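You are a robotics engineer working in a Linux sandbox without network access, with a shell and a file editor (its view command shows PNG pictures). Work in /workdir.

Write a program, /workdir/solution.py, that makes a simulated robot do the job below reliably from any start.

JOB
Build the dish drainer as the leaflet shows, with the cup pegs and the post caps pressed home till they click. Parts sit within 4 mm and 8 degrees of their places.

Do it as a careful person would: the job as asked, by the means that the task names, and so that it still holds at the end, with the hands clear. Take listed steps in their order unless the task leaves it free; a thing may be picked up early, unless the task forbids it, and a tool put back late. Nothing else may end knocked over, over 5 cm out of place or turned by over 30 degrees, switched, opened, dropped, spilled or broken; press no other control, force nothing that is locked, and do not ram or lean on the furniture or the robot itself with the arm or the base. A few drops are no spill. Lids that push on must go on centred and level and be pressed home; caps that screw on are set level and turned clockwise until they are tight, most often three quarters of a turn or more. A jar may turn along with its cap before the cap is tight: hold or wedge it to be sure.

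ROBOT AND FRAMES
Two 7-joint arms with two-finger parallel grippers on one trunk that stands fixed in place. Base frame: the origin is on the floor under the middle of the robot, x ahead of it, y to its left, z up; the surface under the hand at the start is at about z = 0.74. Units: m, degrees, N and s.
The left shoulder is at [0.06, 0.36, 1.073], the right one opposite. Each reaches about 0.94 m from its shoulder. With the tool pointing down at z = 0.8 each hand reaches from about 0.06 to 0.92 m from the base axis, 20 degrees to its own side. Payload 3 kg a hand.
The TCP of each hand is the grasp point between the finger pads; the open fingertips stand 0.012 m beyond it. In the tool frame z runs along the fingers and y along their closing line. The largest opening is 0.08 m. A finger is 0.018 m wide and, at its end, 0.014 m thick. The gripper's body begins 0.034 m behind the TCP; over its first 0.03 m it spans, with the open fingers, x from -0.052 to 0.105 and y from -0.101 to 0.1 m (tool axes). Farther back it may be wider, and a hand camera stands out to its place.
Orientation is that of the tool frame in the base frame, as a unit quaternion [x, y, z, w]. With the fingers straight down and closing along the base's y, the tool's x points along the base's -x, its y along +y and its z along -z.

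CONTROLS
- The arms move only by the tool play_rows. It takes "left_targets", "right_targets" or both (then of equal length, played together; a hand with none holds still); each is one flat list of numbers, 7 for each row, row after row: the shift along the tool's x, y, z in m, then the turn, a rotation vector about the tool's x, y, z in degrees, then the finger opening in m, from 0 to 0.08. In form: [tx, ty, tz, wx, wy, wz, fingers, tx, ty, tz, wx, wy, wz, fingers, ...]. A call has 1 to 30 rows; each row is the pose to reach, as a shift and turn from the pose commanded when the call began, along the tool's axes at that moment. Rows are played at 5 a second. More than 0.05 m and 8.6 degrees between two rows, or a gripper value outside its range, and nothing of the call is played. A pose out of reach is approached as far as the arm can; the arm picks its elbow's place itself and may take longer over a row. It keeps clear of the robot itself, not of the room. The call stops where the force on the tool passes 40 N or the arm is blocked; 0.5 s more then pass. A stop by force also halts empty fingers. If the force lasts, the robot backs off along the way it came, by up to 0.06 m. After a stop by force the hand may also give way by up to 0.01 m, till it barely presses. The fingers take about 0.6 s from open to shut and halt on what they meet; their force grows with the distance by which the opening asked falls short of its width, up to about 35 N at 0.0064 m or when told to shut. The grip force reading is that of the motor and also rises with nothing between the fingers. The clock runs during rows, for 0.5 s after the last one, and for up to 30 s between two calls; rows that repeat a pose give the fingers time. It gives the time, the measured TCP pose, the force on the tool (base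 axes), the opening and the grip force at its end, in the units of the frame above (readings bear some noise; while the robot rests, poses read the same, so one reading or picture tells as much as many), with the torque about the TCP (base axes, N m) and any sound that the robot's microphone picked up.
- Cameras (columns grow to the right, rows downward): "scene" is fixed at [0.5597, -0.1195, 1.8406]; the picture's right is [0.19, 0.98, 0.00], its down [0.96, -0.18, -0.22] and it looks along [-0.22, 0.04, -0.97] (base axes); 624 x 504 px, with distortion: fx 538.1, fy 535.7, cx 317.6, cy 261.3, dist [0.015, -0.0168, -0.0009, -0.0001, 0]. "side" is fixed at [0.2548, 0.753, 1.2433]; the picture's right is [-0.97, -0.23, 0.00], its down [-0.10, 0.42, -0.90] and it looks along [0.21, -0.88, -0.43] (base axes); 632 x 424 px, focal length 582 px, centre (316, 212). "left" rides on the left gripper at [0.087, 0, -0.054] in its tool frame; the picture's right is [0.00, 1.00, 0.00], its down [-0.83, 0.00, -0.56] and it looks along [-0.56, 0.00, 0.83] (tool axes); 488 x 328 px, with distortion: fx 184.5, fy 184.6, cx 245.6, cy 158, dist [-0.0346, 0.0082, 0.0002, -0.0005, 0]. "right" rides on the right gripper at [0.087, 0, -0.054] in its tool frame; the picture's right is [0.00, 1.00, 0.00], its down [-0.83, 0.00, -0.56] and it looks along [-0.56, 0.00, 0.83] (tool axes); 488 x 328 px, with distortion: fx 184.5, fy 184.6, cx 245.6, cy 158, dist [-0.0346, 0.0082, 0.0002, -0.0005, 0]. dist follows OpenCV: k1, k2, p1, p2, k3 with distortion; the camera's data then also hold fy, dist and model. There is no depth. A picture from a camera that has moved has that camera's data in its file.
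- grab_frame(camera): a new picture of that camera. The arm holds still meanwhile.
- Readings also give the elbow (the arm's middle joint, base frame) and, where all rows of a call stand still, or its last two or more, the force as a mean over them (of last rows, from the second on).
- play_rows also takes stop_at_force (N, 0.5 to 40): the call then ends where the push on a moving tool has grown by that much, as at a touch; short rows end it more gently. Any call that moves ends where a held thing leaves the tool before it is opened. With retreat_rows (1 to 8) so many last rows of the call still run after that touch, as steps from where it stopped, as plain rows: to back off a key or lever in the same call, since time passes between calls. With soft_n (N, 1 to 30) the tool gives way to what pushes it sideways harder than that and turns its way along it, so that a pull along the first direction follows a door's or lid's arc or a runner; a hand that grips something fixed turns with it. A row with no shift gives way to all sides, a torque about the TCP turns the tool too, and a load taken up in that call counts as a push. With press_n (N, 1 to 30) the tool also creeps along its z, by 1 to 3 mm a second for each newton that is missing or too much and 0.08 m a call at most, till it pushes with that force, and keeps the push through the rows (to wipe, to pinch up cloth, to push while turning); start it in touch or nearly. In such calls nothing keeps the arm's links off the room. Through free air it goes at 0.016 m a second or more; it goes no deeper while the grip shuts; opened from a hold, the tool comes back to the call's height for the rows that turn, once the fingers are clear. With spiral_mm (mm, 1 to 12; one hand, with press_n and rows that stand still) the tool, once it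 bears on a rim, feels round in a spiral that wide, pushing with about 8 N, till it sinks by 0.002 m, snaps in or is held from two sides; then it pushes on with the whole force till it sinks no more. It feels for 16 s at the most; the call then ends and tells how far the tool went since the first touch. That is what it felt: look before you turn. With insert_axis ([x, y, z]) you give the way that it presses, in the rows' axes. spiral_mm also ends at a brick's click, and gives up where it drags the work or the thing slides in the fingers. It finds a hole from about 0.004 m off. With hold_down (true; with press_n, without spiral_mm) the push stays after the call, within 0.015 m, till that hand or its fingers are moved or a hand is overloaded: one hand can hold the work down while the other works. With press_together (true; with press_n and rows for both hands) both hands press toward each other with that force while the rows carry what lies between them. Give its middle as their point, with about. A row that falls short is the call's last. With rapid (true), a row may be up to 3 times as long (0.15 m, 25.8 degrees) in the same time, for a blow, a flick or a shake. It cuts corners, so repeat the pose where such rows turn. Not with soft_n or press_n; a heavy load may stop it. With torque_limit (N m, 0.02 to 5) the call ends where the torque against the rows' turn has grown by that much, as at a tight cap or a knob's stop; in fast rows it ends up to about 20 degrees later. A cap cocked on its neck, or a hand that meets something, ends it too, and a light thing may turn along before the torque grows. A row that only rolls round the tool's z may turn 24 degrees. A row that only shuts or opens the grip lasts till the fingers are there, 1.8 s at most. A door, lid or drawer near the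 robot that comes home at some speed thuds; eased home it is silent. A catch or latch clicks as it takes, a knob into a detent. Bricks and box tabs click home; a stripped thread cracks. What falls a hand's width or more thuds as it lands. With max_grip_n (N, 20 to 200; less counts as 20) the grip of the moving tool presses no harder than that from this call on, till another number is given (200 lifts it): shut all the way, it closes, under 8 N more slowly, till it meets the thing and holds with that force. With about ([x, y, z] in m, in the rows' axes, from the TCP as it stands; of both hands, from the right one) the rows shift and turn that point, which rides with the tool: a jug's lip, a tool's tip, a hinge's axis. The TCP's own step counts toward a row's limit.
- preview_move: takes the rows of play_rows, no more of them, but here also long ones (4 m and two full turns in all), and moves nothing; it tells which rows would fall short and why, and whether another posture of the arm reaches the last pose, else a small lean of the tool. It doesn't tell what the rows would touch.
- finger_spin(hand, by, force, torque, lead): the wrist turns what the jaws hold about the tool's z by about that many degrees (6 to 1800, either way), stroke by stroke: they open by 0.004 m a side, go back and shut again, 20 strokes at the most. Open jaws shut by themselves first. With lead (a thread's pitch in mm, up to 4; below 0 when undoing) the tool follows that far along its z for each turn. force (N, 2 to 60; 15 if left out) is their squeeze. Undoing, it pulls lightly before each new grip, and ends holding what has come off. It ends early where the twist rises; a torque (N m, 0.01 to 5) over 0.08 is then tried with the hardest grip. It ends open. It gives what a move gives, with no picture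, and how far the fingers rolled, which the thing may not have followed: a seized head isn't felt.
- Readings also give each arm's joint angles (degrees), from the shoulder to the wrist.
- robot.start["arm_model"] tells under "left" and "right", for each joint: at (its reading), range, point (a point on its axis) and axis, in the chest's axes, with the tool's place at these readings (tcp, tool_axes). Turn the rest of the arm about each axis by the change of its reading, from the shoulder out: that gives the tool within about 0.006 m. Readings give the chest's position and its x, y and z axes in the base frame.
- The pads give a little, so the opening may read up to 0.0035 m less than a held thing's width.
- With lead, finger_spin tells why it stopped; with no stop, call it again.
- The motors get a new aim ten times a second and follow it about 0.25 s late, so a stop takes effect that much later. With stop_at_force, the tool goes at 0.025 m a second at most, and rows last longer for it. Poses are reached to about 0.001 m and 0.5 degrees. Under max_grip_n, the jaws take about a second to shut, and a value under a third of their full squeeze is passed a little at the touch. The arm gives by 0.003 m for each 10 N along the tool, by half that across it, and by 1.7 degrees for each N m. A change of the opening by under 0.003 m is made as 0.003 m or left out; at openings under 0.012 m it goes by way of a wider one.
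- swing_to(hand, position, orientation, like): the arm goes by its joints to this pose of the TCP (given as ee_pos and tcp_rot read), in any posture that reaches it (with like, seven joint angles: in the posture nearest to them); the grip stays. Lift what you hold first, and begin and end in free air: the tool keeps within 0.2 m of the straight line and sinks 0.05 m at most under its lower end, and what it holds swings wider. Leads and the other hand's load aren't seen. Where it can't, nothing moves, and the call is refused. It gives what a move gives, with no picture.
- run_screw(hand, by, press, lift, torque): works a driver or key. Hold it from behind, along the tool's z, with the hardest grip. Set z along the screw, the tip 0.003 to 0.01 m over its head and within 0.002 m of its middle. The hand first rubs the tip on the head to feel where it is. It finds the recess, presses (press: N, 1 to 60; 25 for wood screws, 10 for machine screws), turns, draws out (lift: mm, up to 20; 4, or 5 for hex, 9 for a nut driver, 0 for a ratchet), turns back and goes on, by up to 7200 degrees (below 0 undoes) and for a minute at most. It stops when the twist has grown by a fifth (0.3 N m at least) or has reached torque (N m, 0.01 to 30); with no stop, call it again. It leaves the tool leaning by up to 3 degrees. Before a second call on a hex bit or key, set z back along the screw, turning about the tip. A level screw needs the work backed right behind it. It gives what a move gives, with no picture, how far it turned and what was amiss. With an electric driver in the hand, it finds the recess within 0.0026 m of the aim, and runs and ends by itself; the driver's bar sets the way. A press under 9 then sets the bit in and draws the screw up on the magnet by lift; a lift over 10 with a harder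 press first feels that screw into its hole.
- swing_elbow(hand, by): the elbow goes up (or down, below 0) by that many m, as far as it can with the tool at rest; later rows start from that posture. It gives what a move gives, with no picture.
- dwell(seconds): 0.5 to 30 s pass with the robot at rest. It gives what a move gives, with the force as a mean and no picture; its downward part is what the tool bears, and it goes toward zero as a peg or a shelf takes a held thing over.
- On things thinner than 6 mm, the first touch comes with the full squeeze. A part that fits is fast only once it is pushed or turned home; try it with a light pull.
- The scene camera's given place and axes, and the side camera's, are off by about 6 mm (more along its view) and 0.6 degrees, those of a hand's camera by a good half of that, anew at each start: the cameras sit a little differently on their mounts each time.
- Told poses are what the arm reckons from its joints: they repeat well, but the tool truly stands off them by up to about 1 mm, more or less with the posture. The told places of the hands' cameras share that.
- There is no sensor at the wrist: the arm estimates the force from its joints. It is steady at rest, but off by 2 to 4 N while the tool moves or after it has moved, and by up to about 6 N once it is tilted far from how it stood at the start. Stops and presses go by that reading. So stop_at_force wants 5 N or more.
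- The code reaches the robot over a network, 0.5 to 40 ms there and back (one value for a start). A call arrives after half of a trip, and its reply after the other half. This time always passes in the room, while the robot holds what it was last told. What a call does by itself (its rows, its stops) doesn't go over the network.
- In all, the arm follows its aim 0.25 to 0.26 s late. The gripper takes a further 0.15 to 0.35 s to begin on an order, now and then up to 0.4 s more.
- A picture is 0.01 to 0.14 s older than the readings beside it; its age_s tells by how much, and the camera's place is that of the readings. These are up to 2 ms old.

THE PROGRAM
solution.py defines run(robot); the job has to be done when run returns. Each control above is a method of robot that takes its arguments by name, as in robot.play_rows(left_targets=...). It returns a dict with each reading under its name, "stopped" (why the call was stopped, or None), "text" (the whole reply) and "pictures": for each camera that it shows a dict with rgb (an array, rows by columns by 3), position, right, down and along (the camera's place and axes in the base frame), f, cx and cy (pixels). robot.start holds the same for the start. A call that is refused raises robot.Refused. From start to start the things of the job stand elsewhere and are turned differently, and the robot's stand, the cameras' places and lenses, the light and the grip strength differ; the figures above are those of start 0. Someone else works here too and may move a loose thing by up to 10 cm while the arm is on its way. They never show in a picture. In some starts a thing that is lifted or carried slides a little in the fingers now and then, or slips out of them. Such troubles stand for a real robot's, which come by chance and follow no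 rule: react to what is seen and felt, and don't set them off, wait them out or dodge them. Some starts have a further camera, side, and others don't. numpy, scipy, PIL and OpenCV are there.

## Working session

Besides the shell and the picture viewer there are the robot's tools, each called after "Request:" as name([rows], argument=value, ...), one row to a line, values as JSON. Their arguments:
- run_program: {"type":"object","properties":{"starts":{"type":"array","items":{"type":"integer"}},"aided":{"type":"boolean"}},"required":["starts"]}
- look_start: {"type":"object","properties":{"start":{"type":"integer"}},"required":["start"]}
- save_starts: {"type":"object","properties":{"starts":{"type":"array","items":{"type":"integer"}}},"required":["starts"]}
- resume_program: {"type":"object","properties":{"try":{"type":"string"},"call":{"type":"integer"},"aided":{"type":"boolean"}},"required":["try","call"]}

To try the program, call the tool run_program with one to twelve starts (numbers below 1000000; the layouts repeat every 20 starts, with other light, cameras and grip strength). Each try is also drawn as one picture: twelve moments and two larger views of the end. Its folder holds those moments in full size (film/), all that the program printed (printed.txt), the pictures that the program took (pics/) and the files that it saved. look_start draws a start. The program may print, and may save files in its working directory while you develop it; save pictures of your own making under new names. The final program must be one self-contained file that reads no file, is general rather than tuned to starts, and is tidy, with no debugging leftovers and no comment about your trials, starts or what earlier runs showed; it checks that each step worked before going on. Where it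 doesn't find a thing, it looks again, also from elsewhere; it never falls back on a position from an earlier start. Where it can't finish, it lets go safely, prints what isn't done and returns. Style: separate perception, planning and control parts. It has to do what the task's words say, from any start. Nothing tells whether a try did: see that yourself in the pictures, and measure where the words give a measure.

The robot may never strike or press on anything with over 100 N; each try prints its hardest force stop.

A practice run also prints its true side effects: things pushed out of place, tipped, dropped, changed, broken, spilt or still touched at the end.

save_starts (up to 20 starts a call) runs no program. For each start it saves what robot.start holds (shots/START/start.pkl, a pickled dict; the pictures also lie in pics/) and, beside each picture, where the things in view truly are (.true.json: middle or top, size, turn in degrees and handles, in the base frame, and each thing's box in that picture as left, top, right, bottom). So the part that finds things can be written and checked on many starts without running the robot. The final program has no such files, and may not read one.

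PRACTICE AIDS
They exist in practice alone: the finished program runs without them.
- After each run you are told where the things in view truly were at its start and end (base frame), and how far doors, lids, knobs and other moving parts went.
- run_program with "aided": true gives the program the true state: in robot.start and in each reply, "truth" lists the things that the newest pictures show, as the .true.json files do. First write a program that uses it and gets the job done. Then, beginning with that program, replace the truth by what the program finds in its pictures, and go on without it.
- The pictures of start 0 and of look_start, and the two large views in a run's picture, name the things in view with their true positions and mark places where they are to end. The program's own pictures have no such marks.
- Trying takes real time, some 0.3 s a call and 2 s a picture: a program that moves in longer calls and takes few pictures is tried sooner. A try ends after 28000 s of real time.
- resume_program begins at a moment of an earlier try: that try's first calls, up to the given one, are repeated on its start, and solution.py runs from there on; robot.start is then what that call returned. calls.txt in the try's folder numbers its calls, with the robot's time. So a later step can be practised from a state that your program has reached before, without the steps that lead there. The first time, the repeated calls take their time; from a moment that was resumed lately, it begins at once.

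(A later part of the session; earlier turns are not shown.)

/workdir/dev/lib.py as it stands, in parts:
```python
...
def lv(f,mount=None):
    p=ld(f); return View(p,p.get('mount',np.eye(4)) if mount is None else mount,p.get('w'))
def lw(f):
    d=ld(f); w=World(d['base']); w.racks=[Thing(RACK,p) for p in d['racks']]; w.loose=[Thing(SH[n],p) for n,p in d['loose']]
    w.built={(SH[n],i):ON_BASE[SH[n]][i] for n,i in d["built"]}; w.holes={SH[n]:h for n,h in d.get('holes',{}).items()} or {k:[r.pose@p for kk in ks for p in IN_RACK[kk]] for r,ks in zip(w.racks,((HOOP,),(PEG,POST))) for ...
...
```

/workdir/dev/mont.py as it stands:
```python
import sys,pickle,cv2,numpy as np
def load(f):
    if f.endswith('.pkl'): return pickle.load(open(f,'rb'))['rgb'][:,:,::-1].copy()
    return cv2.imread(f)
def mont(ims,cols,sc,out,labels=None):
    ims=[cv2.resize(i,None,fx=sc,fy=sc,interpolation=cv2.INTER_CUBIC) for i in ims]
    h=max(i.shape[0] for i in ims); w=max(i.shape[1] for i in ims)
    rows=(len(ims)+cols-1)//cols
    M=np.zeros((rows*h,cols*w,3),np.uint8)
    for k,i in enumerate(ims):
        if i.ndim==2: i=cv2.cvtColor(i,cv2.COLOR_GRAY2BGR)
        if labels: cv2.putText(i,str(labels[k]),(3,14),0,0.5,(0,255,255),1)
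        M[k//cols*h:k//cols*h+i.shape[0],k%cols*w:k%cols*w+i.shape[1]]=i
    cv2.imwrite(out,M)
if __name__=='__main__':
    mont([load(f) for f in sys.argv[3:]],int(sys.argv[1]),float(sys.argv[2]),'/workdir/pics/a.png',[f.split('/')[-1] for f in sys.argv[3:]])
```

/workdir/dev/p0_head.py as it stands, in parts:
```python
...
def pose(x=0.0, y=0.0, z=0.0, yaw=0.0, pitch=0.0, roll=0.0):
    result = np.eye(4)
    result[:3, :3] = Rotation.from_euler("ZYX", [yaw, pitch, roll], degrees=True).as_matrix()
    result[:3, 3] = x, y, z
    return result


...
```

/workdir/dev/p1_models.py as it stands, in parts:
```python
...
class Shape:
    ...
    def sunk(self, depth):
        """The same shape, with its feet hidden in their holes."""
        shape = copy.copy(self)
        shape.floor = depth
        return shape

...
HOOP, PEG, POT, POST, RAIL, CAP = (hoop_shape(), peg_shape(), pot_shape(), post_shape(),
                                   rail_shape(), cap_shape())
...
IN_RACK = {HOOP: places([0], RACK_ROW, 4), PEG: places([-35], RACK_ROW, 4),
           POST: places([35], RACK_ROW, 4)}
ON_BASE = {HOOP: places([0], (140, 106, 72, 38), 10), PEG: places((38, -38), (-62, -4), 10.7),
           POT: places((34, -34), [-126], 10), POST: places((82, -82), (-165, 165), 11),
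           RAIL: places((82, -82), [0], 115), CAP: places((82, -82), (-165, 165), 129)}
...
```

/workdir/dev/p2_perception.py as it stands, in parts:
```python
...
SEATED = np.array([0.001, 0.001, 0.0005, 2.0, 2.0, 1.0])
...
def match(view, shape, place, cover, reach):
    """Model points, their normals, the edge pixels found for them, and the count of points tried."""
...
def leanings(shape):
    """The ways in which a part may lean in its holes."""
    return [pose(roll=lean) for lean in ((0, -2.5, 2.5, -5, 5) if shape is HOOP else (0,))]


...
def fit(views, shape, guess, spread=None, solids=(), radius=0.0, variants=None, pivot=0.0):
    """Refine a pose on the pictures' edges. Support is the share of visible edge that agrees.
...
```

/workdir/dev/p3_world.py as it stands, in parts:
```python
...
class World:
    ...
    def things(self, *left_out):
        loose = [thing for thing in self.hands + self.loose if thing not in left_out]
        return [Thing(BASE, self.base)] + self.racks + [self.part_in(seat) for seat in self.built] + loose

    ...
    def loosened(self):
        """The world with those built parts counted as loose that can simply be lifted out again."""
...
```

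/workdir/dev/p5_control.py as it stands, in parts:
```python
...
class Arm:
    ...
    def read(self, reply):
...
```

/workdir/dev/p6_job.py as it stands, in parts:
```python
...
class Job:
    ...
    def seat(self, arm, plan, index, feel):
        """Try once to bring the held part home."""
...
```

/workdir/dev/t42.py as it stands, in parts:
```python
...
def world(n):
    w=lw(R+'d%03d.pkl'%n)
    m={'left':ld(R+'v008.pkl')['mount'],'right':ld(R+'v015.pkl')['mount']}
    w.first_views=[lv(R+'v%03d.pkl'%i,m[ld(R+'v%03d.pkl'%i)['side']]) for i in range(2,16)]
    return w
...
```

```bash
cd /workdir/dev; cat p4_plan.py
```

```text
# ---------------------------------------------------------------------------
# Planning
# ---------------------------------------------------------------------------

SIDES = {"left": 1, "right": -1}
OTHER = {"left": "right", "right": "left"}
LEANS = (0, 10, -10, 20, -20, 30, -30)
SKEWS = (0, 15, -15, 30, -30, 45, -45)
SHORTS = (0, 0.003, 0.006, 0.008, 0.0095)
EASY, HARD = 3.0, 5.0
PARKED_JOINTS = [-45, 0, 0, 135, 0, 45, -45]
LANE = ((0, 0.24), (-0.15, 0.22), (-0.15, 0.1), (-0.15, -0.03), (-0.15, -0.22), (0, -0.25))

# A way for the hand to stand on a part: its turn about the part's axis, and the fingers' opening.
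Stand = namedtuple("Stand", "cost turn opening")
Plan = namedtuple("Plan", "cost side part grip take put")
Grasp = namedtuple("Grasp", "cost side part grip skew width handed opening blockers", defaults=(0, ()))
Stroke = namedtuple("Stroke", "cost side start shift on_top")
NO_STAND = Stand(np.inf, 0, 0)


def shoulder(side):
    return np.array([0.06, 0.36 * SIDES[side], 1.073])


def bearing(side, tool):
    x, y, _ = tool[:3, 3] - shoulder(side)
    return np.degrees(np.arctan2(y, x))


def aimed(x, y, z, yaw=0.0, pitch=0.0, roll=0.0):
    """The tool's pose: pointing down with this yaw, and then leaning by the pitch and roll."""
    return pose(x, y, z, yaw) @ twist([0, 0, 0, roll, pitch, 0]) @ DOWN


def tool_angles(side, tool):
    """The tool's yaw, counted within the wrist's range, and its pitch and roll."""
    _, _, z, w = Rotation.from_matrix((tool @ DOWN)[:3, :3]).as_quat()
    yaw = 2 * np.degrees(np.arctan2(z, w))
    roll, pitch = difference(pose(yaw=yaw), tool @ DOWN)[3:5]
    middle = bearing(side, tool) - 45 * SIDES[side]
    return np.array([middle + wrap(yaw - middle), pitch, roll])


def wrist(side, tool):
    """The middle of the wrist, which lies behind the hand and toward the shoulder."""
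    behind = carry(tool, [0, 0, -0.21])
    toward = shoulder(side) - behind
    return behind + 0.088 * unit(toward - tool[:3, 2] * (toward @ tool[:3, 2]))


def stretch(side, tool):
    return np.linalg.norm(wrist(side, tool) - shoulder(side))


def strain(side, tool):
    """How awkward a pose is for the arm; infinite if it is out of reach."""
    yaw, towards = tool_angles(side, tool)[0], bearing(side, tool)
    near, far = sorted((stretch(side, tool), stretch(side, shifted(tool, z=0.12))))
    hand = carry(tool, [(0, 0, 0), (0, 0, -0.2)])[:, :2] - shoulder(OTHER[side])[:2]
    crosses = np.linalg.norm(hand, axis=1).min() < 0.3 or (hand[:, 1] * SIDES[side]).min() < -0.1
    if abs(yaw - towards + 45 * SIDES[side]) > 150 or near < 0.205 or far > 0.71 or crosses:
        return np.inf
    return abs(yaw - towards / 3) / 90 + max(0.24 - near, far - 0.66, 0) * 50


def within_reach(side, tool, reserve=0.03):
    """The pose, drawn toward the shoulder or away from it as far as the arm needs."""
    out = pose(yaw=bearing(side, tool))[:3, 0] * 0.01
    while stretch(side, tool) > 0.715 - reserve:
        tool = shifted(tool, *-out)
    while stretch(side, tool) < 0.205 + reserve:
        tool = shifted(tool, *out)
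    return tool


def parking(side):
    return aimed(0.38, 0.68 * SIDES[side], 1.08)


def viewpoint(side, x, y, height, yaw=0, pitch=0):
    """The tool's pose that puts its camera at this height over a place on the table."""
    tool = pose(x, y, TABLE + height, yaw, pitch) @ DOWN @ pose(*-CAMERA[:3, 3])
    return within_reach(side, tool)


def leans(shape):
    """The hand's leans on a part; leaning farther on a hoop, its camera would look along the legs."""
    return [lean for lean in LEANS if shape is not HOOP or lean <= 10]


def grip_on(shape, lean):
    """The tool's pose on a part; a leaning hand grips higher, to keep its fingertips off the ground."""
    handling = HANDLING[shape]
    height = handling.height + 0.009 * abs(np.sin(np.radians(lean)))
    return pose(z=height, yaw=handling.yaw, pitch=lean) @ DOWN


def gripping(place, grip):
    """The tool's pose for this grip on a part that may lean a little: the hand does not lean with it."""
    tool = upright(place) @ grip
    tool[:3, 3] = carry(place, grip[:3, 3])
    return tool


def settled(held, grip):
    """A part's pose in the tool frame once the pads have centred it and squared it up."""
    off = difference(np.eye(4), inverse(held @ grip))
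    return inverse(grip @ pose(off[0], 0, off[2], pitch=off[4]))


def gap(boxes, tool, tops):
    """The least room between these boxes of the hand and the points, on its way straight down."""
    down = -tool[2, :3]
    level = unit(np.cross(np.eye(3), down))
    normals = np.r_[level, -level, np.diag(np.sign(down))]
    normals = normals[np.linalg.norm(normals, axis=1) > 0.5]
    ends = normals @ boxes.mean(1).T + np.abs(normals) @ (boxes[:, 1] - boxes[:, 0]).T / 2
    distances = normals @ tool[:3, :3].T @ (tops - tool[:3, 3]).T
    return (distances[:, None] - ends[..., None]).max(0).min(initial=1.0)


def underside(boxes, tool):
    """The height of the lowest corner of these boxes of the hand."""
    return (carry(tool, boxes.mean(1))[:, 2] - (boxes[:, 1] - boxes[:, 0]) / 2 @ np.abs(tool[2, :3])).min()


def hand_room(side, tool, tops):
    lowest = underside(HAND, tool)
    if lowest < TABLE:
        return lowest - TABLE
    tops = tops[tops[:, 2] > lowest - 0.015]
    to_wrist = wrist(side, tool) - tops
    to_wrist[:, 2] = np.maximum(to_wrist[:, 2], 0)
    return min(lowest - TABLE, gap(HAND, tool, tops), np.linalg.norm(to_wrist, axis=1).min(initial=1.0) - 0.075)


def crowding(side, tool, width, tops, clutter):
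    """The cost of coming straight down to a pose, and the best opening for it.

    The clutter's heights are only upper bounds, so the hand may cut into them, at a price.
    """
    room = hand_room(side, tool, tops)
    if room < 0.003:
        return np.inf, 0
    room = min(room, hand_room(side, tool, clutter) - CELL / 2)
    if room < -0.02:
        return np.inf, 0
    tops = np.r_[tops, clutter]
    tops = tops[np.linalg.norm(tops[:, :2] - tool[:2, 3], axis=1) < width / 2 + 0.05]
    choices = []
    for slack, cost in ((0.007, 0), (0.005, 0.3), (0.0035, 0.7), (0.0025, 1.4)):
        free = gap(finger_boxes(width + 2 * slack), tool, tops)
        choices.append((cost + max(0.005 - free, 0) * 500 if free > 0.001 else np.inf, width + 2 * slack))
    cost, opening = min(choices)
    return cost + max(0.015 - room, 0) * 200, opening


def around(points, place, radius=0.26):
    return points[np.linalg.norm(points[:, :2] - place[:2, 3], axis=1) < radius]


def is_barred(side, tool, barred):
    return any(side == arm and (np.abs(tool - other) < (0.15, 0.15, 0.15, 0.01)).all() for arm, other in barred)


def best_stand(side, shape, place, grip, tops, clutter, barred=()):
    tops, clutter = around(tops, place), around(clutter, place)
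    step = shape.symmetry or (5 if shape is CAP else 15)
    tools = {turn: place @ pose(yaw=turn) @ grip for turn in range(0, 360, step)}
    best = NO_STAND
    for cost, turn in sorted((strain(side, tool), turn) for turn, tool in tools.items()):
        if cost >= best.cost:
            break
        if not is_barred(side, tools[turn], barred):
            more, opening = crowding(side, tools[turn], HANDLING[shape].width, tops, clutter)
            best = min(best, Stand(cost + more, turn, opening))
    return best


def plan_move(world, parts, target, barred=(), sides=tuple(SIDES)):
    """The best part, arm and grasp for bringing one of these parts to the target; None if none does."""
    shape, best = parts[0].shape, None
    beside = {part: world.tops(part) for part in parts}
    nearest = min(apart(part.pose, target) for part in parts)
    detours = {part: 5 * (apart(part.pose, target) - nearest) for part in parts}
    there = world.tops(*world.hands, *(parts if len(parts) == 1 else ()))
    clutter = world.clutter if target[2, 3] < TABLE + 0.005 else world.clutter[:0]
    for lean in leans(shape):
        grip, cost = grip_on(shape, lean), abs(lean) / 10
        for side in sides:
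            if best and best.cost <= cost:
                return best
            put = best_stand(side, shape, target, grip, there, clutter, barred)
            for part in parts if put.cost < np.inf else ():
                take = best_stand(side, shape, upright(part.pose), grip, beside[part], world.clutter, barred)
                total = cost + put.cost + take.cost + detours[part]
                if total < (best.cost if best else np.inf):
                    best = Plan(total, side, part, grip, take, put)
    return best


def cost_to_take(world, part, place, choices=None):
    """How hard it would be to pick the part up, if it stood at this place."""
    tops, best = world.tops(part), np.inf
    for lean in choices or leans(part.shape):
        for side in SIDES if best > abs(lean) / 10 else ():
            stand = best_stand(side, part.shape, place, grip_on(part.shape, lean), tops, world.clutter)
            best = min(best, stand.cost + abs(lean) / 10)
    return best


def free_places(world, part, starts, radius, margin):
    """Poses on the bare table where the part has room, shifted as little as may be from the starts."""
    edge = table_grid(CELL, 0)[~world.bench]
    ground = cKDTree(np.r_[world.tops(part), world.clutter, edge][:, :2])
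    outline = part.shape.points[:: 1 + len(part.shape.points) // 80]
    steps = (0.005, 0.02) if part.shape is RAIL else (0.02, 0.02)
    for x, y in sorted(lattice(*(spaced(-radius, radius, step) for step in steps)), key=np.linalg.norm):
        for start in starts:
            points = carry(start, outline) + (x, y, 0)
            if world.on_table(points).all() and ground.query(points[:, :2])[0].min() > margin:
                yield shifted(start, x, y)


def plan_setting_aside(world, part, suits, radius):
    """The nearest free place that suits, on the table or in the part's rack, and the move there."""
    here = at_height(upright(part.pose), TABLE)
    turns = (0, wrap(heading(world.base) - heading(here), 180)) if part.shape is RAIL else (0,)
    places = free_places(world, part, [here @ pose(yaw=turn) for turn in turns], radius, 0.012)
    if part.shape in IN_RACK:
        places = sorted(world.free_holes(part.shape), key=lambda hole: apart(hole, here))
    if not part.fallen and cost_to_take(world, part, upright(part.pose)) < np.inf:
        for place in itertools.islice(filter(suits, places), 30):
            plan = plan_move(world, [part], place)
            if plan:
                return plan, place
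    return None


def plan_clearing(world):
    """The next move for a loose part that the growing drainer would put out of the hands' reach."""
    for part in world.parts(RAIL) + world.parts(CAP):
        later = world.at_step(part.shape).changed(world.parts(RAIL))
        cost = cost_to_take(later, part, upright(part.pose))
        if cost > HARD and cost > cost_to_take(world, part, upright(part.pose)) + 1:
            move = plan_making_room(world, part)
            if move:
                return move
    return None


def plan_making_room(world, part):
    """Set the part aside, or else first a part that takes up the room for it."""
    def handy(scene, item, place):
        return cost_to_take(scene.at_step(item.shape), item, place, (0,)) < EASY

    def aside(scene, radius):
        return plan_setting_aside(scene, part, lambda place: handy(scene, part, place), radius)

    def out_of_the_way(other, wish):
        wished = Thing(part.shape, wish)

        def suits(place):
            moved = Thing(other.shape, place)
            return (apart(place, other.pose) > 0.004 and between(moved, wished) > 0.015
                    and handy(world.changed(come=[wished]), other, place)
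                    and handy(world.changed([other], [moved]), part, wish))

        return plan_setting_aside(world, other, suits, 0.2)

    move = aside(world, 0.1)
    for other in world.parts(RAIL) + world.parts(CAP):
        if move is None and other is not part and between(part, other) < 0.08:
            freed_move = aside(world.changed([other]), 0.1)
            move = freed_move and out_of_the_way(other, freed_move[1])
    return move or aside(world, 0.3)


def plan_relay(world, part, target):
    """A move to a place from which one arm can bring the part to the target."""
    def suits(place):
        moved = Thing(part.shape, place)
        scene = world.changed([part], [moved])
        return cost_to_take(scene, moved, place, (0,)) < EASY and plan_move(scene, [moved], target) is not None

    return plan_setting_aside(world, part, suits, 0.3)


def ways_to_grip(part):
    """The handles of a part that lies anyhow, each with a pose of the tool on it from above."""
    steps = range(0, 360, 15)
    turns = Rotation.from_euler("XY", lattice(steps, steps), degrees=True).as_matrix()
    for handle in HANDLES[part.shape]:
        frame = part.pose @ handle.frame
        if not handle.flat:
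            frame = frame @ pose(roll=-np.degrees(np.arctan2(frame[2, 1], frame[2, 2])))
        axes = frame[:3, :3] @ (turns[np.abs(turns[:, 1, 1]) > 0.99] if handle.flat else turns)
        for attitude in axes[(axes[:, 2, 2] < -0.65) & (np.abs(axes[:, 2, 1]) < 0.55)]:
            tool = frame.copy()
            tool[:3, :3] = attitude
            yield handle, tool


def offer(side, grip):
    """The giving hand's pose that shows a part upright, in mid air, to the other hand."""
    x, y, _ = grip[:3, 2]
    tool = pose(yaw=-80 * SIDES[side] - np.degrees(np.arctan2(y, x))) @ grip
    tool[:3, 3] = 0.36, -0.05 * SIDES[side], 0.95
    return tool


def leaves_room(shape, handle, grip):
    """Whether the other hand can take the part from above out of this grip."""
    camera_away = carry(inverse(grip), [0, 0, HANDLING[shape].height])[0] < 0
    return handle.spare and camera_away and abs(grip[2, 2]) < 0.3


def way_to_lay(shape, held):
    """The cost and the tool's pose for letting go of a part low over the table, upright if it can stand."""
    ways, fingers = [], finger_boxes(0.03)
    rolls = (45, -45) if shape is RAIL else ()
    for pitch, roll in [(pitch, 0) for pitch in range(-20, 61, 10)] + [(0, roll) for roll in rolls]:
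        tool = aimed(0, 0, 0, 0, pitch, roll)
        part = Thing(shape, tool @ held)
        foot = part.points[:, 2].min()
        lowest = min(foot, underside(fingers, tool) - 0.001, underside(HAND, tool) - 0.006)
        slant = abs(wrap(tilt(part.pose), 180 if shape is RAIL else 360))
        if shape in (CAP, RAIL) or (shape is POT and slant < 10):
            cost = max(slant - 25, slant / 10) / 10
        else:
            cost = (part.middle[2] - lowest) * 40
        ways.append((cost + (foot - lowest) * 40 + abs(pitch) / 100, at_height(tool, TABLE - lowest)))
    return min(ways, key=lambda way: way[0])


def plan_laying_down(world, side, load, width, barred):
    """The tool's pose from which to let go of a load, at a free place that both hands reach."""
    part = way_to_lay(load.shape, load.pose)[1] @ load.pose
< truncated lines 342-347 >
...es = [grasp for grasp in lying if grasp.handed and not grasp.skew][:6]

    def easy_to_retake(place):
        near, laid = around(tops, place), Thing(load.shape, shifted(place, z=0.002))
        return any(strain(grasp.side, place @ grasp.grip) < EASY
                   and grasp_cost(grasp._replace(part=laid), near, world.clutter)[0] < EASY for grasp in retakes)

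    for margin, choosy in ((0.05, retakes), (0.03, retakes), (0.03, False), (0.012, False)):
        for place in itertools.islice(free_places(world, load, starts, 0.28, margin), 300):
            tool = place @ inverse(load.pose)
            cost = strain(side, tool) + crowding(side, tool, width, around(tops, tool), world.clutter)[0]
            if cost < HARD and not is_barred(side, tool, barred) and (not choosy or easy_to_retake(place)):
                return tool
    return None


def skewing(tool, skew):
    """A turn about the plumb line through the TCP."""
    return pose(*tool[:3, 3], skew) @ pose(*-tool[:3, 3])


def grasp_cost(grasp, tops, clutter):
    """The cost of a grasp among these points, and the opening for it.

    Pads that stand askew to the part turn it as they close, and it needs room for that.
    """
    part, skew, slant = grasp.part, grasp.skew, np.radians(abs(grasp.skew))
    tool = part.pose @ grasp.grip
    cost, opening = crowding(grasp.side, tool, grasp.width / np.cos(slant) + 0.021 * np.tan(slant), tops, clutter)
    fingers = finger_boxes(opening)
    if cost == np.inf or opening > 0.08 or underside(fingers, tool) < TABLE + 0.0008:
        return np.inf, 0
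    ready, boxes = tool @ pose(z=-0.03), np.r_[HAND, fingers]
    rooms = [gap(boxes, ready, np.r_[tops, part.tops]), gap(boxes, DOWN, carry(DOWN @ inverse(tool), part.points))]
    for turn in (skew / 2, skew) if skew else ():
        rooms.append(gap(part.shape.box, shifted(skewing(tool, turn) @ part.pose, z=0.007), tops) + 0.003)
    return (cost, opening) if min(rooms) > 0.001 else (np.inf, 0)


def hindrance(grasp, tops):
    """What these points add to the cost of a grasp."""
    return grasp_cost(grasp, tops, tops[:0])[0] - grasp_cost(grasp, tops[:0], tops[:0])[0]


def tip_grasps(cap):
    """Grasps on a cap, however it lies, by the pads' foremost corners: the hand keeps as far back as it can."""
    choices = []
    for side, yaw, lean in itertools.product(SIDES, range(0, 360, 5), (-25, -20, 45)):
        tool = aimed(*cap.middle + (0, 0, 0.002), yaw, lean) @ pose(x=-0.005 * np.sign(lean))
        choices.append(Grasp(25, side, cap, inverse(cap.pose) @ tool, 0, HANDLING[CAP].width, False))
    return choices


def grasps(part, takers):
    """All grasps on a part that lies anyhow, whatever lies round it, the easiest first."""
    shape, choices = part.shape, []
    for handle, square in ways_to_grip(part):
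        if underside(HAND, square @ pose(z=-SHORTS[-1])) < TABLE + 0.003:
            continue
        grip = inverse(part.pose) @ square
        cost = tilt(square @ DOWN) / 30 + abs(square[2, 1]) * 4 + np.linalg.norm(square[:3, 3] - part.middle) * 10
        laying = 5 + way_to_lay(shape, inverse(grip))[0]
        for side in SIDES:
            handed = (OTHER[side] in takers and leaves_room(shape, handle, grip)
                      and strain(side, offer(side, grip)) < np.inf)
            choices += [Grasp(cost + laying * (not handed) + abs(skew) / 5, side, part,
                              inverse(part.pose) @ skewing(square, skew) @ square, skew, handle.width, handed)
                        for skew in (SKEWS[:3] if shape is RAIL else SKEWS)]
    return sorted(choices + (tip_grasps(part) if shape is CAP else []), key=lambda choice: choice.cost)


def takers_for(world, part, target, barred):
    """The arms that could bring a part down on the target."""
    tops = world.tops(part)
    return [side for side in SIDES if target is not None and any(
        best_stand(side, part.shape, target, grip_on(part.shape, lean), tops, tops[:0], barred).cost < np.inf
        for lean in leans(part.shape))]


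def plan_rescue(world, part, choices, barred, movable):
    """The best of these grasps on a part that lies anyhow.

    The grasp names those of the movable things that have to be taken out of its way first.
    """
    tops, clutter = around(world.tops(part, *movable), part.pose), around(world.clutter, part.pose)
    others = {other: near for other in movable if len(near := around(other.tops, part.pose))}
    best, least = None, np.inf
    for full in choices:
        if full.cost >= least:
            break
        if hand_room(full.side, part.pose @ full.grip @ pose(z=-SHORTS[-1]), tops) < 0.003:
            continue
        for short in SHORTS:
            grasp = full._replace(part=part, grip=full.grip @ pose(z=-short))
            cost = full.cost + short * 150 + strain(grasp.side, part.pose @ grasp.grip)
            if cost >= least or is_barred(grasp.side, part.pose @ grasp.grip, barred):
                break
            if cost + grasp_cost(grasp, tops, clutter)[0] < least:
                blockers = [other for other, near in others.items() if hindrance(grasp, near) > HARD]
                staying = np.concatenate([tops] + [near for other, near in others.items() if other not in blockers])
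                more, opening = grasp_cost(grasp, staying, clutter)
                cost += more + 10 * len(blockers)
                if cost < least:
                    best, least = grasp._replace(cost=cost, opening=opening, blockers=blockers), cost
    return best


def plan_stowing(world, blocker, grasp):
    """A move that takes a blocker out of a grasp's way, to where it can be picked up again."""
    def suits(place):
        tops = Thing(blocker.shape, place).tops
        return (hindrance(grasp, tops) < EASY
                and cost_to_take(world.changed([grasp.part]), blocker, place) < HARD)

    return plan_setting_aside(world, blocker, suits, 0.3)


def plan_unblocking(world, part, choices, barred):
    """The grasp on a stray part and, if something stands in its way, the move that has to come first."""
    movable = world.movable(part)
    while (grasp := plan_rescue(world, part, choices, barred, movable)) and grasp.blockers:
        for blocker in sorted(grasp.blockers, key=lambda other: -other.middle[2]):
            if move := plan_stowing(world, blocker, grasp):
                return grasp, move
        movable = [other for other in movable if other not in grasp.blockers]
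    return grasp, None


def plan_lifting_off(world, part, choices, barred):
    """A grasp on something that blocks a stray part, and is itself too hemmed in to be taken as usual."""
    grasp = plan_rescue(world, part, choices, barred, world.movable(part))
    lifts = (plan_rescue(world, other, grasps(other, ()), barred, ()) for other in (grasp.blockers if grasp else ()))
    return next(filter(None, lifts), None)


def ways_to_stroke(part, way):
    """Starts for the shut fingertips to shift a part this way: from behind it, or else bearing on its top."""
    sign, tops, across = SIGNS[part.shape][0], part.tops, np.cross(way, [0, 0, 1])
    hand, half, spine = np.r_[HAND, SHUT], sign.mark.points[:, 0].max() - 0.01, part.pose @ sign.spine
    lengthwise = abs(spine[:3, 0] @ way) > 0.9
    spots = carry(spine, lattice([0] if lengthwise else spaced(-half, half, 0.03), [0], [0]))
    for spot, turn, pitch in itertools.product(spots, range(0, 360, 45), (0, 14, -14, 22, -22, 40, -40)):
        spot[2] = tops[np.linalg.norm(tops[:, :2] - spot[:2], axis=1) < 0.015, 2].max()
        tool = aimed(0, 0, 0, np.degrees(np.arctan2(way[1], way[0])) + turn, pitch)
        on_top = shifted(tool, *spot - carry(tool, [-0.009 * np.sign(pitch), 0, 0.012]))
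        behind = shifted(on_top, z=part.points[:, 2].min() + 0.004 - spot[2])
        while (room := gap(hand, behind, tops)) < 0.003:
            behind = shifted(behind, *(room - 0.005) * way)
        cost = abs(pitch) / 20 + turn % 90 / 45 + np.linalg.norm(spot - part.middle) * 10
        for side in SIDES:
            for aside in (0, 0.005, -0.005) if lengthwise else (0,):
                yield Stroke(cost + abs(aside) * 200, side, shifted(behind, *aside * across), 0.004 * way, False)
            if tool[:3, 2] @ way > -0.05:
                yield Stroke(cost + 25, side, on_top, 0 * way, True)


def is_clear(stroke, tops):
    """Whether the hand has room all along a stroke; on a part's top, the fingertips soon lose their hold."""
    tools = (shifted(stroke.start, *share * stroke.shift) for share in spaced(0, 1, 0.2))
    return not (stroke.on_top and np.linalg.norm(stroke.shift) > 0.055) and all(
        strain(stroke.side, tool) < HARD and hand_room(stroke.side, tool, tops) > 0.004
        and gap(SHUT, tool, tops) > 0.001 for tool in tools)


def slides(world, part, way, tops, barred):
    """The part as it slides ever farther along a free way, each time with the best stroke for that."""
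    least, strokes = min(gap(part.shape.box, shifted(part.pose, z=0.005), tops) - 0.002, 0), None
    for distance in np.arange(0.015, 0.25, 0.015):
        shift = (distance + 0.008) * way
        if gap(part.shape.box, shifted(part.pose, *shift + (0, 0, 0.005)), tops) <= least:
            return
        if not world.on_table(part.points + shift + 0.02 * way).all():
            return
        if strokes is None:
            strokes = [each for each in ways_to_stroke(part, way) if not is_barred(each.side, each.start, barred)]
            strokes.sort(key=lambda each: each.cost + strain(each.side, each.start))
        while strokes and not is_clear(stroke := strokes[0]._replace(shift=strokes[0].shift + shift), tops):
            strokes.pop(0)
        if not strokes:
            return
        yield distance, Thing(part.shape, shifted(part.pose, *distance * way)), stroke


def plan_nudge(world, part, choices, barred, depth=2):
    """The first of the strokes that bring a part, along free ways, to where it can be gripped."""
    tops = around(np.r_[world.tops(part), world.clutter], part.pose, 0.45)
    headings = np.r_[heading(part.pose @ SIGNS[part.shape][0].spine) + np.arange(0, 360, 45),
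                     heading(world.base) + np.arange(0, 360, 90)]
    ways = [list(slides(world, part, pose(yaw=yaw)[:3, 0], tops, barred)) for yaw in headings]
    for _, moved, stroke in sorted(sum(ways, []), key=lambda stop: stop[0] + stop[2].cost / 100):
        if plan_unblocking(world.changed([part], [moved]), moved, choices, ())[0]:
            return stroke
    for _, moved, stroke in sorted((way[-1] for way in ways if way and depth > 1), key=lambda stop: stop[2].cost):
        if plan_nudge(world.changed([part], [moved]), moved, choices, (), depth - 1):
            return stroke
    return None


def track(corners):
    """Points 1 cm apart along a level way."""
    legs = zip(corners, corners[1:])
    return np.concatenate([a + np.outer(spaced(0, 1, CELL / (np.linalg.norm(b - a) + 1e-6)), b - a) for a, b in legs])


def path(side, corners, step=0.045, turn=8.0):
    """Poses on straight lines from corner to corner, turning the way that the wrist's range allows."""
    stations, tools = [np.r_[tool[:3, 3], tool_angles(side, tool)] for tool in corners], []
    for first, change in zip(stations, np.diff(stations, axis=0)):
        count = int(max(np.linalg.norm(change[:3]) / step, np.linalg.norm(change[3:]) / turn)) + 1
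        tools += [aimed(*(first + change * k / count)) for k in range(1, count + 1)]
    return tools


def clear_heights(world, tools, load=None):
    """For each pose, the TCP's height at which the hand and its load clear what lies under and near them."""
    tops, step = np.r_[world.tops(), world.clutter], 0.004
    ground = np.full(table_grid(step, 0).shape[:2], TABLE + 0.01, np.float32)
    np.maximum.at(ground, cells(tops, step), tops[:, 2])
    ground = cv2.dilate(ground, cv2.getStructuringElement(cv2.MORPH_ELLIPSE, (11, 11)))
    carried = np.r_[HAND_POINTS, load.points] if load else HAND_POINTS
    hanging = [carry(at_height(tool, 0), carried) for tool in tools]
    return np.array([(ground[cells(points, step)] - points[:, 2]).max() for points in hanging]) + 0.035


def over_all(world, tool, load=None):
    """The pose, raised if need be to clear what lies under it."""
    return at_height(tool, max(tool[2, 3], clear_heights(world, [tool], load)[0])) if world else tool


def plan_views(world, side, point, height, spread):
    """Poses that show a point from several sides; the hand keeps back from what would force it up."""
    tools = []
    for x, y in point[:2] + spread * np.array([(-0.3, 0), (-1.2, 0.8), (0.1, 1), (0.1, -1), (-1.2, -0.8)]):
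        choices = {back: over_all(world, viewpoint(side, x - back, y, height, 0, 15 - 200 * back))
                   for back in (0, 0.05, 0.1)}
        tools.append(choices[min(choices, key=lambda back: (choices[back] @ CAMERA)[2, 3] + 0.7 * back)])
    return tools


def plan_route(world, side, start, end):
    """The corners of a way for a load: round tall things, among which a fallen part is out of reach."""
    tops = np.r_[world.tops(), world.clutter]
    tall = cKDTree(tops[tops[:, 2] > TABLE + 0.06, :2])
    facing = pose(*world.base[:2, 3], 1.0, wrap(heading(world.base), 180))
    lane = [facing @ pose(x, y) @ DOWN for x, y in LANE]
    lane = [tool[:2, 3] for tool in lane if 0.22 < stretch(side, tool) < 0.66]
    detours = [lane[first:last][::way] for first in range(len(lane)) for last in range(first, len(lane) + 1)
               for way in (1, -1)]

    def cost(corners):
        points = track(corners)
        return (1 + 5 * np.clip(2 - tall.query(points)[0] / 0.04, 0, 1)).sum()

    return min(([start[:2, 3], *detour, end[:2, 3]] for detour in detours), key=cost)


def plan_way(world, side, start, end, load, direct):
    """Poses that lead up, across and down to the end; a load is carried as low as the things on its way allow."""
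    corners = [start[:2, 3], end[:2, 3]]
    if load and load.shape not in (HOOP, RAIL) and not direct:
        corners = plan_route(world, side, start, end)
    angles = np.linspace(tool_angles(side, start), tool_angles(side, end), len(corners))
    height = max(start[2, 3], end[2, 3])
    way = [aimed(*corner, height, *angle) for corner, angle in zip(corners, angles)]
    tools = [within_reach(side, tool, 0.012) for tool in way[:1] + path(side, way, 0.025)]
    heights = clear_heights(world, tools, load) if world else np.zeros(len(tools))
    if not load:
        return [within_reach(side, at_height(tool, max(height, *heights)), 0.012) for tool in way] + [end]
    heights[[0, -1]] = np.maximum(heights[[0, -1]], (start[2, 3], end[2, 3]))
    ramps = 0.025 * np.abs(np.arange(len(tools)) - np.arange(len(tools))[:, None])
    note('  route', np.array(corners).ravel(), np.round((heights - ramps).max(1)[::2], 2))  # DEBUG
    return [at_height(tool, z) for tool, z in zip(tools, (heights - ramps).max(1))] + [end]
```

```bash
cd /workdir/dev; cat lib.py; grep -n "INSTALL.*rail" -A6 ../runs/039_start56/log.txt | head -30; grep -n "^def fit(" -A45 p2_perception.py; grep -n "SEATED\|def leanings" -A1 p1_models.py p2_perception.py | head -30
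```

```text
import pickle,glob,sys,time
exec(''.join(open(f).read() for f in sorted(glob.glob('/workdir/dev/p[0-9]_*.py'))))
_OFFLINE=True
from mont import mont
np.set_printoptions(precision=4,suppress=True,linewidth=200)
SH={s.name:s for s in ORDER}
def ld(f):
    p=pickle.load(open(f,'rb'))
    if isinstance(p,dict) and 'png' in p: p['rgb']=cv2.imdecode(p['png'],1)
    return p
def lv(f,mount=None):
    p=ld(f); return View(p,p.get('mount',np.eye(4)) if mount is None else mount,p.get('w'))
def lw(f):
    d=ld(f); w=World(d['base']); w.racks=[Thing(RACK,p) for p in d['racks']]; w.loose=[Thing(SH[n],p) for n,p in d['loose']]
    w.built={(SH[n],i):ON_BASE[SH[n]][i] for n,i in d["built"]}; w.holes={SH[n]:h for n,h in d.get('holes',{}).items()} or {k:[r.pose@p for kk in ks for p in IN_RACK[kk]] for r,ks in zip(w.racks,((HOOP,),(PEG,POST))) for k in ks}; w.table=d['table']; w.bench=d.get('bench',w.table); w.clutter=d['clutter']; w.leaflet=d.get('leaflet',w.leaflet); return w
def draw(view,items,sc=2,solids=(),crop=None):
    im=cv2.resize(np.clip(view.rgb,0,255).astype(np.uint8)[:,:,::-1],None,fx=sc,fy=sc,interpolation=cv2.INTER_CUBIC)
    cov=view.cover(solids)
    for sh,pl in items:
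        e,px,n=view.visible_edges(sh,pl,cov)
        if len(px)==0: continue
        off,cl=trace(view,px,n,e.cue,1.25)
        for p,o,c in zip(px,off,cl):
            q=(p+.5)*sc-.5
            cv2.circle(im,(int(round(q[0]*8)),int(round(q[1]*8))),8 if sc>2 else 4,(0,255,0) if c and abs(o)<.8 else (0,0,255),-1,cv2.LINE_AA,3)
    if crop: im=im[crop[2]*sc:crop[3]*sc,crop[0]*sc:crop[1]*sc]
    return im
def xy(T): return '(%.4f %.4f %.4f %.1f)'%(*T[:3,3],heading(T))
def topmap(w,p,extra=(),half=.2,px=480):
    t=np.r_[w.tops(p),w.clutter]; t=t[np.argsort(t[:,2])]; im=np.full((px,px,3),255,np.uint8); s=px/2/half
    cm=cv2.applyColorMap(np.arange(256,dtype=np.uint8)[None],cv2.COLORMAP_VIRIDIS)[0]
    def at(q): return (int(px/2-(q[1]-p.middle[1])*s),int(px/2-(q[0]-p.middle[0])*s))
    for q in t: cv2.circle(im,at(q),2,tuple(map(int,cm[int(np.clip((q[2]-.74)/.14,0,1)*255)])),-1)
    for q in p.tops: cv2.circle(im,at(q),1,(0,0,255),-1)
    for pts in extra:
        for q in pts: cv2.circle(im,at(q),1,(255,0,255),-1)
    return im
248:147 INSTALL side rail 0 right 3.4 (0.2950 -0.1787 0.7400 -0.6) lean 10 [1.1 t0 o33] [0.9 t0 o33]
249-147    elbow left 0.039 [-21 -18 -22 135 -8 61 -39]
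250-147    elbow right -0.021 [-31 -17 -13 136 -4 61 -42]
251-149  base (0.5075 -0.1753 0.7414 -0.5)|0.63,769
252-151  high (0.2956 -0.1778 0.7407 -0.7)|1.00,292 [-0 0]
253-152  low (0.2955 -0.1775 0.7407 -0.7)|1.00,93 (0.2956 -0.1782 0.7414 -0.7)|1.00,383 [-0 0]
254-152  grip 0.0184 [0.4 0.8 0.9]
--
264:158 INSTALL side rail 1 left 3.9 (0.3553 -0.1566 0.7400 3.1) lean 0 [3.1 t180 o33] [0.8 t180 o33]
265-158    elbow right -0.007 [-40 -17 -4 135 -1 62 -44]
266-158    elbow left 0.039 [-21 -18 -22 135 -8 61 -39]
267-160  base (0.5092 -0.1755 0.7408 -0.6)|0.80,493
268-162  high (0.3564 -0.1556 0.7413 -176.8)|1.00,256 [0 -0]
269-163  low (0.3568 -0.1567 0.7413 -176.8)|1.00,144 (0.3566 -0.1553 0.7418 -176.8)|1.00,400 [0 0]
270-163  grip 0.0184 [-1.8 -1.1 -0.9]
195:def fit(views, shape, guess, spread=None, solids=(), radius=0.0, variants=None, pivot=0.0):
196-    """Refine a pose on the pictures' edges. Support is the share of visible edge that agrees.
197-
198-    The search takes in level shifts up to the radius and the given variants of the guess.
199-    The thing turns about the point that lies at the pivot's height.
200-    """
201-    if not views:
202-        return Fit(guess, 0.0, 0)
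203-    if spread is None:
204-        spread = FLAT if shape.symmetry else ROUND
205-    solids = [solid for solid in solids if solid[:, 2].max() > guess[2, 3] + 0.02]
206-    covers = [view.cover(solids) for view in views]
207-    if radius or variants:
208-        pixel = np.linalg.norm(guess[:3, 3] - views[0].eye) / views[0].focal[0]
209-        line = np.unique(spaced(-radius, radius, np.clip(0.7 * pixel, 0.0006, 0.002)))
210-        shifts = lattice(line, line, [0])
211-        shifts = shifts[np.linalg.norm(shifts, axis=1) <= radius]
212-        guess = scan(views[:1], covers, shape, [guess @ variant for variant in variants or nudges()], shifts)
213-
214-    def place(vector):
215-        return guess @ about(pivot, twist(vector))
216-
217-    def residuals(vector):
218-        return np.concatenate([((view.project(carry(place(vector), points)) - found) * normals).sum(1)
219-                               for view, (points, normals, found, _) in zip(views, matches)])
220-
221-    values = np.zeros(6)
222-    for reach in (2.5, 1.5, 1.25, 1.25):
223-        matches = [match(view, shape, place(values), cover, reach) for view, cover in zip(views, covers)]
224-        values = adjust(residuals, values, spread)
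225-    tried = sum(entry[3] for entry in matches)
226-    return Fit(place(values), (np.abs(residuals(values)) < 0.8).sum() / max(tried, 1), tried)
227-
228-
229-def fit_held(view, shape, held, least=-0.003, most=0.0):
230-    """A held part's pose in the tool frame, if it has swung between the pads or slid down this far."""
231-    handling = HANDLING[shape]
232-    swings = sorted(np.unique(spaced(-handling.swing, handling.swing, 1.2)), key=abs)
233-    slides = spaced(least, most, 0.0015) if most else [0]
234-    variants = [about(handling.height, pose(z=-slide, roll=swing)) for slide in slides for swing in swings]
235-    spread = np.array([1e-4, 3e-4, 0.002 if most else 1e-4, 1.2 if handling.swing else 0.01, 0.01, 0.01])
236-    # A hoop's leg is faint beside what lies behind it, so each of its swings is fitted by itself.
237-    model, groups = (HELD_HOOP, [[variant] for variant in variants]) if shape is HOOP else (shape, [variants])
238-    found = max((fit([view], model, view.tool @ held, spread, variants=group, pivot=handling.height)
239-                 for group in groups), key=lambda each: each.support)
240-    return found._replace(pose=inverse(view.tool) @ found.pose)
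p2_perception.py:12:SEATED = np.array([0.001, 0.001, 0.0005, 2.0, 2.0, 1.0])
p2_perception.py-13-GAMMA = 2.2
--
p2_perception.py:171:def leanings(shape):
p2_perception.py-172-    """The ways in which a part may lean in its holes."""
```

```bash
cd /workdir/dev; cat > t50.py <<'E'
from lib import *
import re,os
def test(w,views,tag):
    out=[]
    for part in w.loosened().loose:
        if part.seat:
            shape=part.shape
            model = shape.sunk(0.019) if shape in IN_RACK else shape
            others=w.loosened()
            sol=[s for t in others.things() if t.seat!=part.seat for s in t.solids]
            f=fit(views,model,part.pose,SEATED,sol,0.002,leanings(shape),0.01)
            out.append('%s%d %.2f/%d'%(shape.name.split()[1][:3],part.seat[1],f.support,f.count))
    print(tag,' '.join(out),flush=True)
for d in sorted(glob.glob('../runs/039_*'))+sorted(glob.glob('../runs/040_*')):
    L=open(d+'/log.txt').read().split('\n')
    for k,l in enumerate(L):
        m=re.match(r'(\d+) INSTALL side rail (\d)',l)
        if m:
            for l2 in L[k:k+8]:
                b=re.match(r'(\d+)  base \((\S+) (\S+) (\S+) (\S+)\)',l2)
                if b: break
            if not b: continue
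            n=int(b[1]); w=lw(d+'/world.pkl'); w.loose=[]; w.base=pose(*map(float,b.groups()[1:]))
            w.built={(s,i):p for s in (HOOP,PEG,POT,POST) for i,p in enumerate(ON_BASE[s])}
            if m[2]=='1': w.built[RAIL,0]=ON_BASE[RAIL][0]
            t=time.time()
            test(w,[lv(d+'/v%03d.pkl'%j) for j in (n-1,n)],d[8:]+' '+m[2]+' %d'%n)
            break
E
time python3 t50.py
```

```text
039_start56 0 149 hoo0 0.80/280 hoo1 0.82/292 hoo2 0.77/289 hoo3 0.79/317 pot0 0.87/314 pot1 0.83/272 pos0 0.93/187 pos1 0.89/249 pos2 0.00/0 pos3 1.00/2
039_start57 0 224 hoo0 0.88/283 hoo1 0.85/291 hoo2 0.89/292 hoo3 0.85/319 pot0 0.92/320 pot1 0.90/251 pos0 0.94/189 pos1 0.92/253 pos2 0.00/0 pos3 0.94/35
039_start58 0 130 hoo0 0.87/303 hoo1 0.82/294 hoo2 0.87/296 hoo3 0.83/317 pot0 0.91/312 pot1 0.92/271 pos0 0.96/190 pos1 0.94/249 pos2 0.64/14 pos3 1.00/10
039_start59 0 135 hoo0 0.88/288 hoo1 0.88/291 hoo2 0.86/290 hoo3 0.85/315 pot0 0.90/325 pot1 0.87/215 pos0 0.90/175 pos1 0.87/252 pos2 0.00/0 pos3 0.88/41
039_start60 0 188 hoo0 0.83/287 hoo1 0.86/284 hoo2 0.83/290 hoo3 0.84/317 pot0 0.88/314 pot1 0.89/233 pos0 0.94/187 pos1 0.88/248 pos2 0.00/0 pos3 0.00/0
039_start61 0 145 hoo0 0.88/301 hoo1 0.86/294 hoo2 0.87/288 hoo3 0.85/310 pot0 0.93/317 pot1 0.90/254 pos0 0.96/192 pos1 0.90/249 pos2 0.00/0 pos3 0.83/104
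039_start62 0 179 hoo0 0.80/304 hoo1 0.75/301 hoo2 0.79/303 hoo3 0.79/318 pot0 0.89/310 pot1 0.80/307 pos0 0.95/187 pos1 0.88/248 pos2 0.79/130 pos3 0.00/0
039_start63 0 151 hoo0 0.87/304 hoo1 0.87/292 hoo2 0.83/289 hoo3 0.84/316 pot0 0.93/312 pot1 0.94/271 pos0 0.98/186 pos1 0.91/247 pos2 0.00/0 pos3 0.94/48
039_start64 0 125 hoo0 0.86/304 hoo1 0.85/292 hoo2 0.87/292 hoo3 0.84/316 pot0 0.90/314 pot1 0.81/278 pos0 0.97/186 pos1 0.88/251 pos2 0.92/24 pos3 0.86/50
039_start65 0 150 hoo0 0.88/261 hoo1 0.80/292 hoo2 0.84/287 hoo3 0.85/317 pot0 0.90/312 pot1 0.92/264 pos0 0.96/187 pos1 0.93/250 pos2 0.00/0 pos3 0.00/0
039_start67 0 130 hoo0 0.88/283 hoo1 0.85/301 hoo2 0.89/294 hoo3 0.84/318 pot0 0.90/301 pot1 0.92/285 pos0 0.91/190 pos1 0.90/241 pos2 0.89/97 pos3 0.00/0
040_start200 0 603 hoo0 0.84/288 hoo1 0.84/293 hoo2 0.26/299 hoo3 0.87/316 pot0 0.88/313 pot1 0.95/273 pos0 0.95/188 pos1 0.91/248 pos2 1.00/5 pos3 0.93/28
040_start203 0 393 hoo0 0.86/302 hoo1 0.87/294 hoo2 0.85/287 hoo3 0.89/315 pot0 0.91/316 pot1 0.89/275 pos0 0.96/188 pos1 0.89/248 pos2 0.00/0 pos3 0.97/35
040_start204 0 295 hoo0 0.87/304 hoo1 0.87/298 hoo2 0.83/298 hoo3 0.86/315 pot0 0.93/312 pot1 0.96/274 pos0 0.98/186 pos1 0.90/248 pos2 0.81/16 pos3 0.97/36
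040_start205 0 311 hoo0 0.82/272 hoo1 0.85/293 hoo2 0.79/289 hoo3 0.81/317 pot0 0.89/311 pot1 0.89/268 pos0 0.91/188 pos1 0.86/250 pos2 0.00/0 pos3 0.00/0
real	0m8.572s
user	0m8.584s
sys	0m0.088s
```

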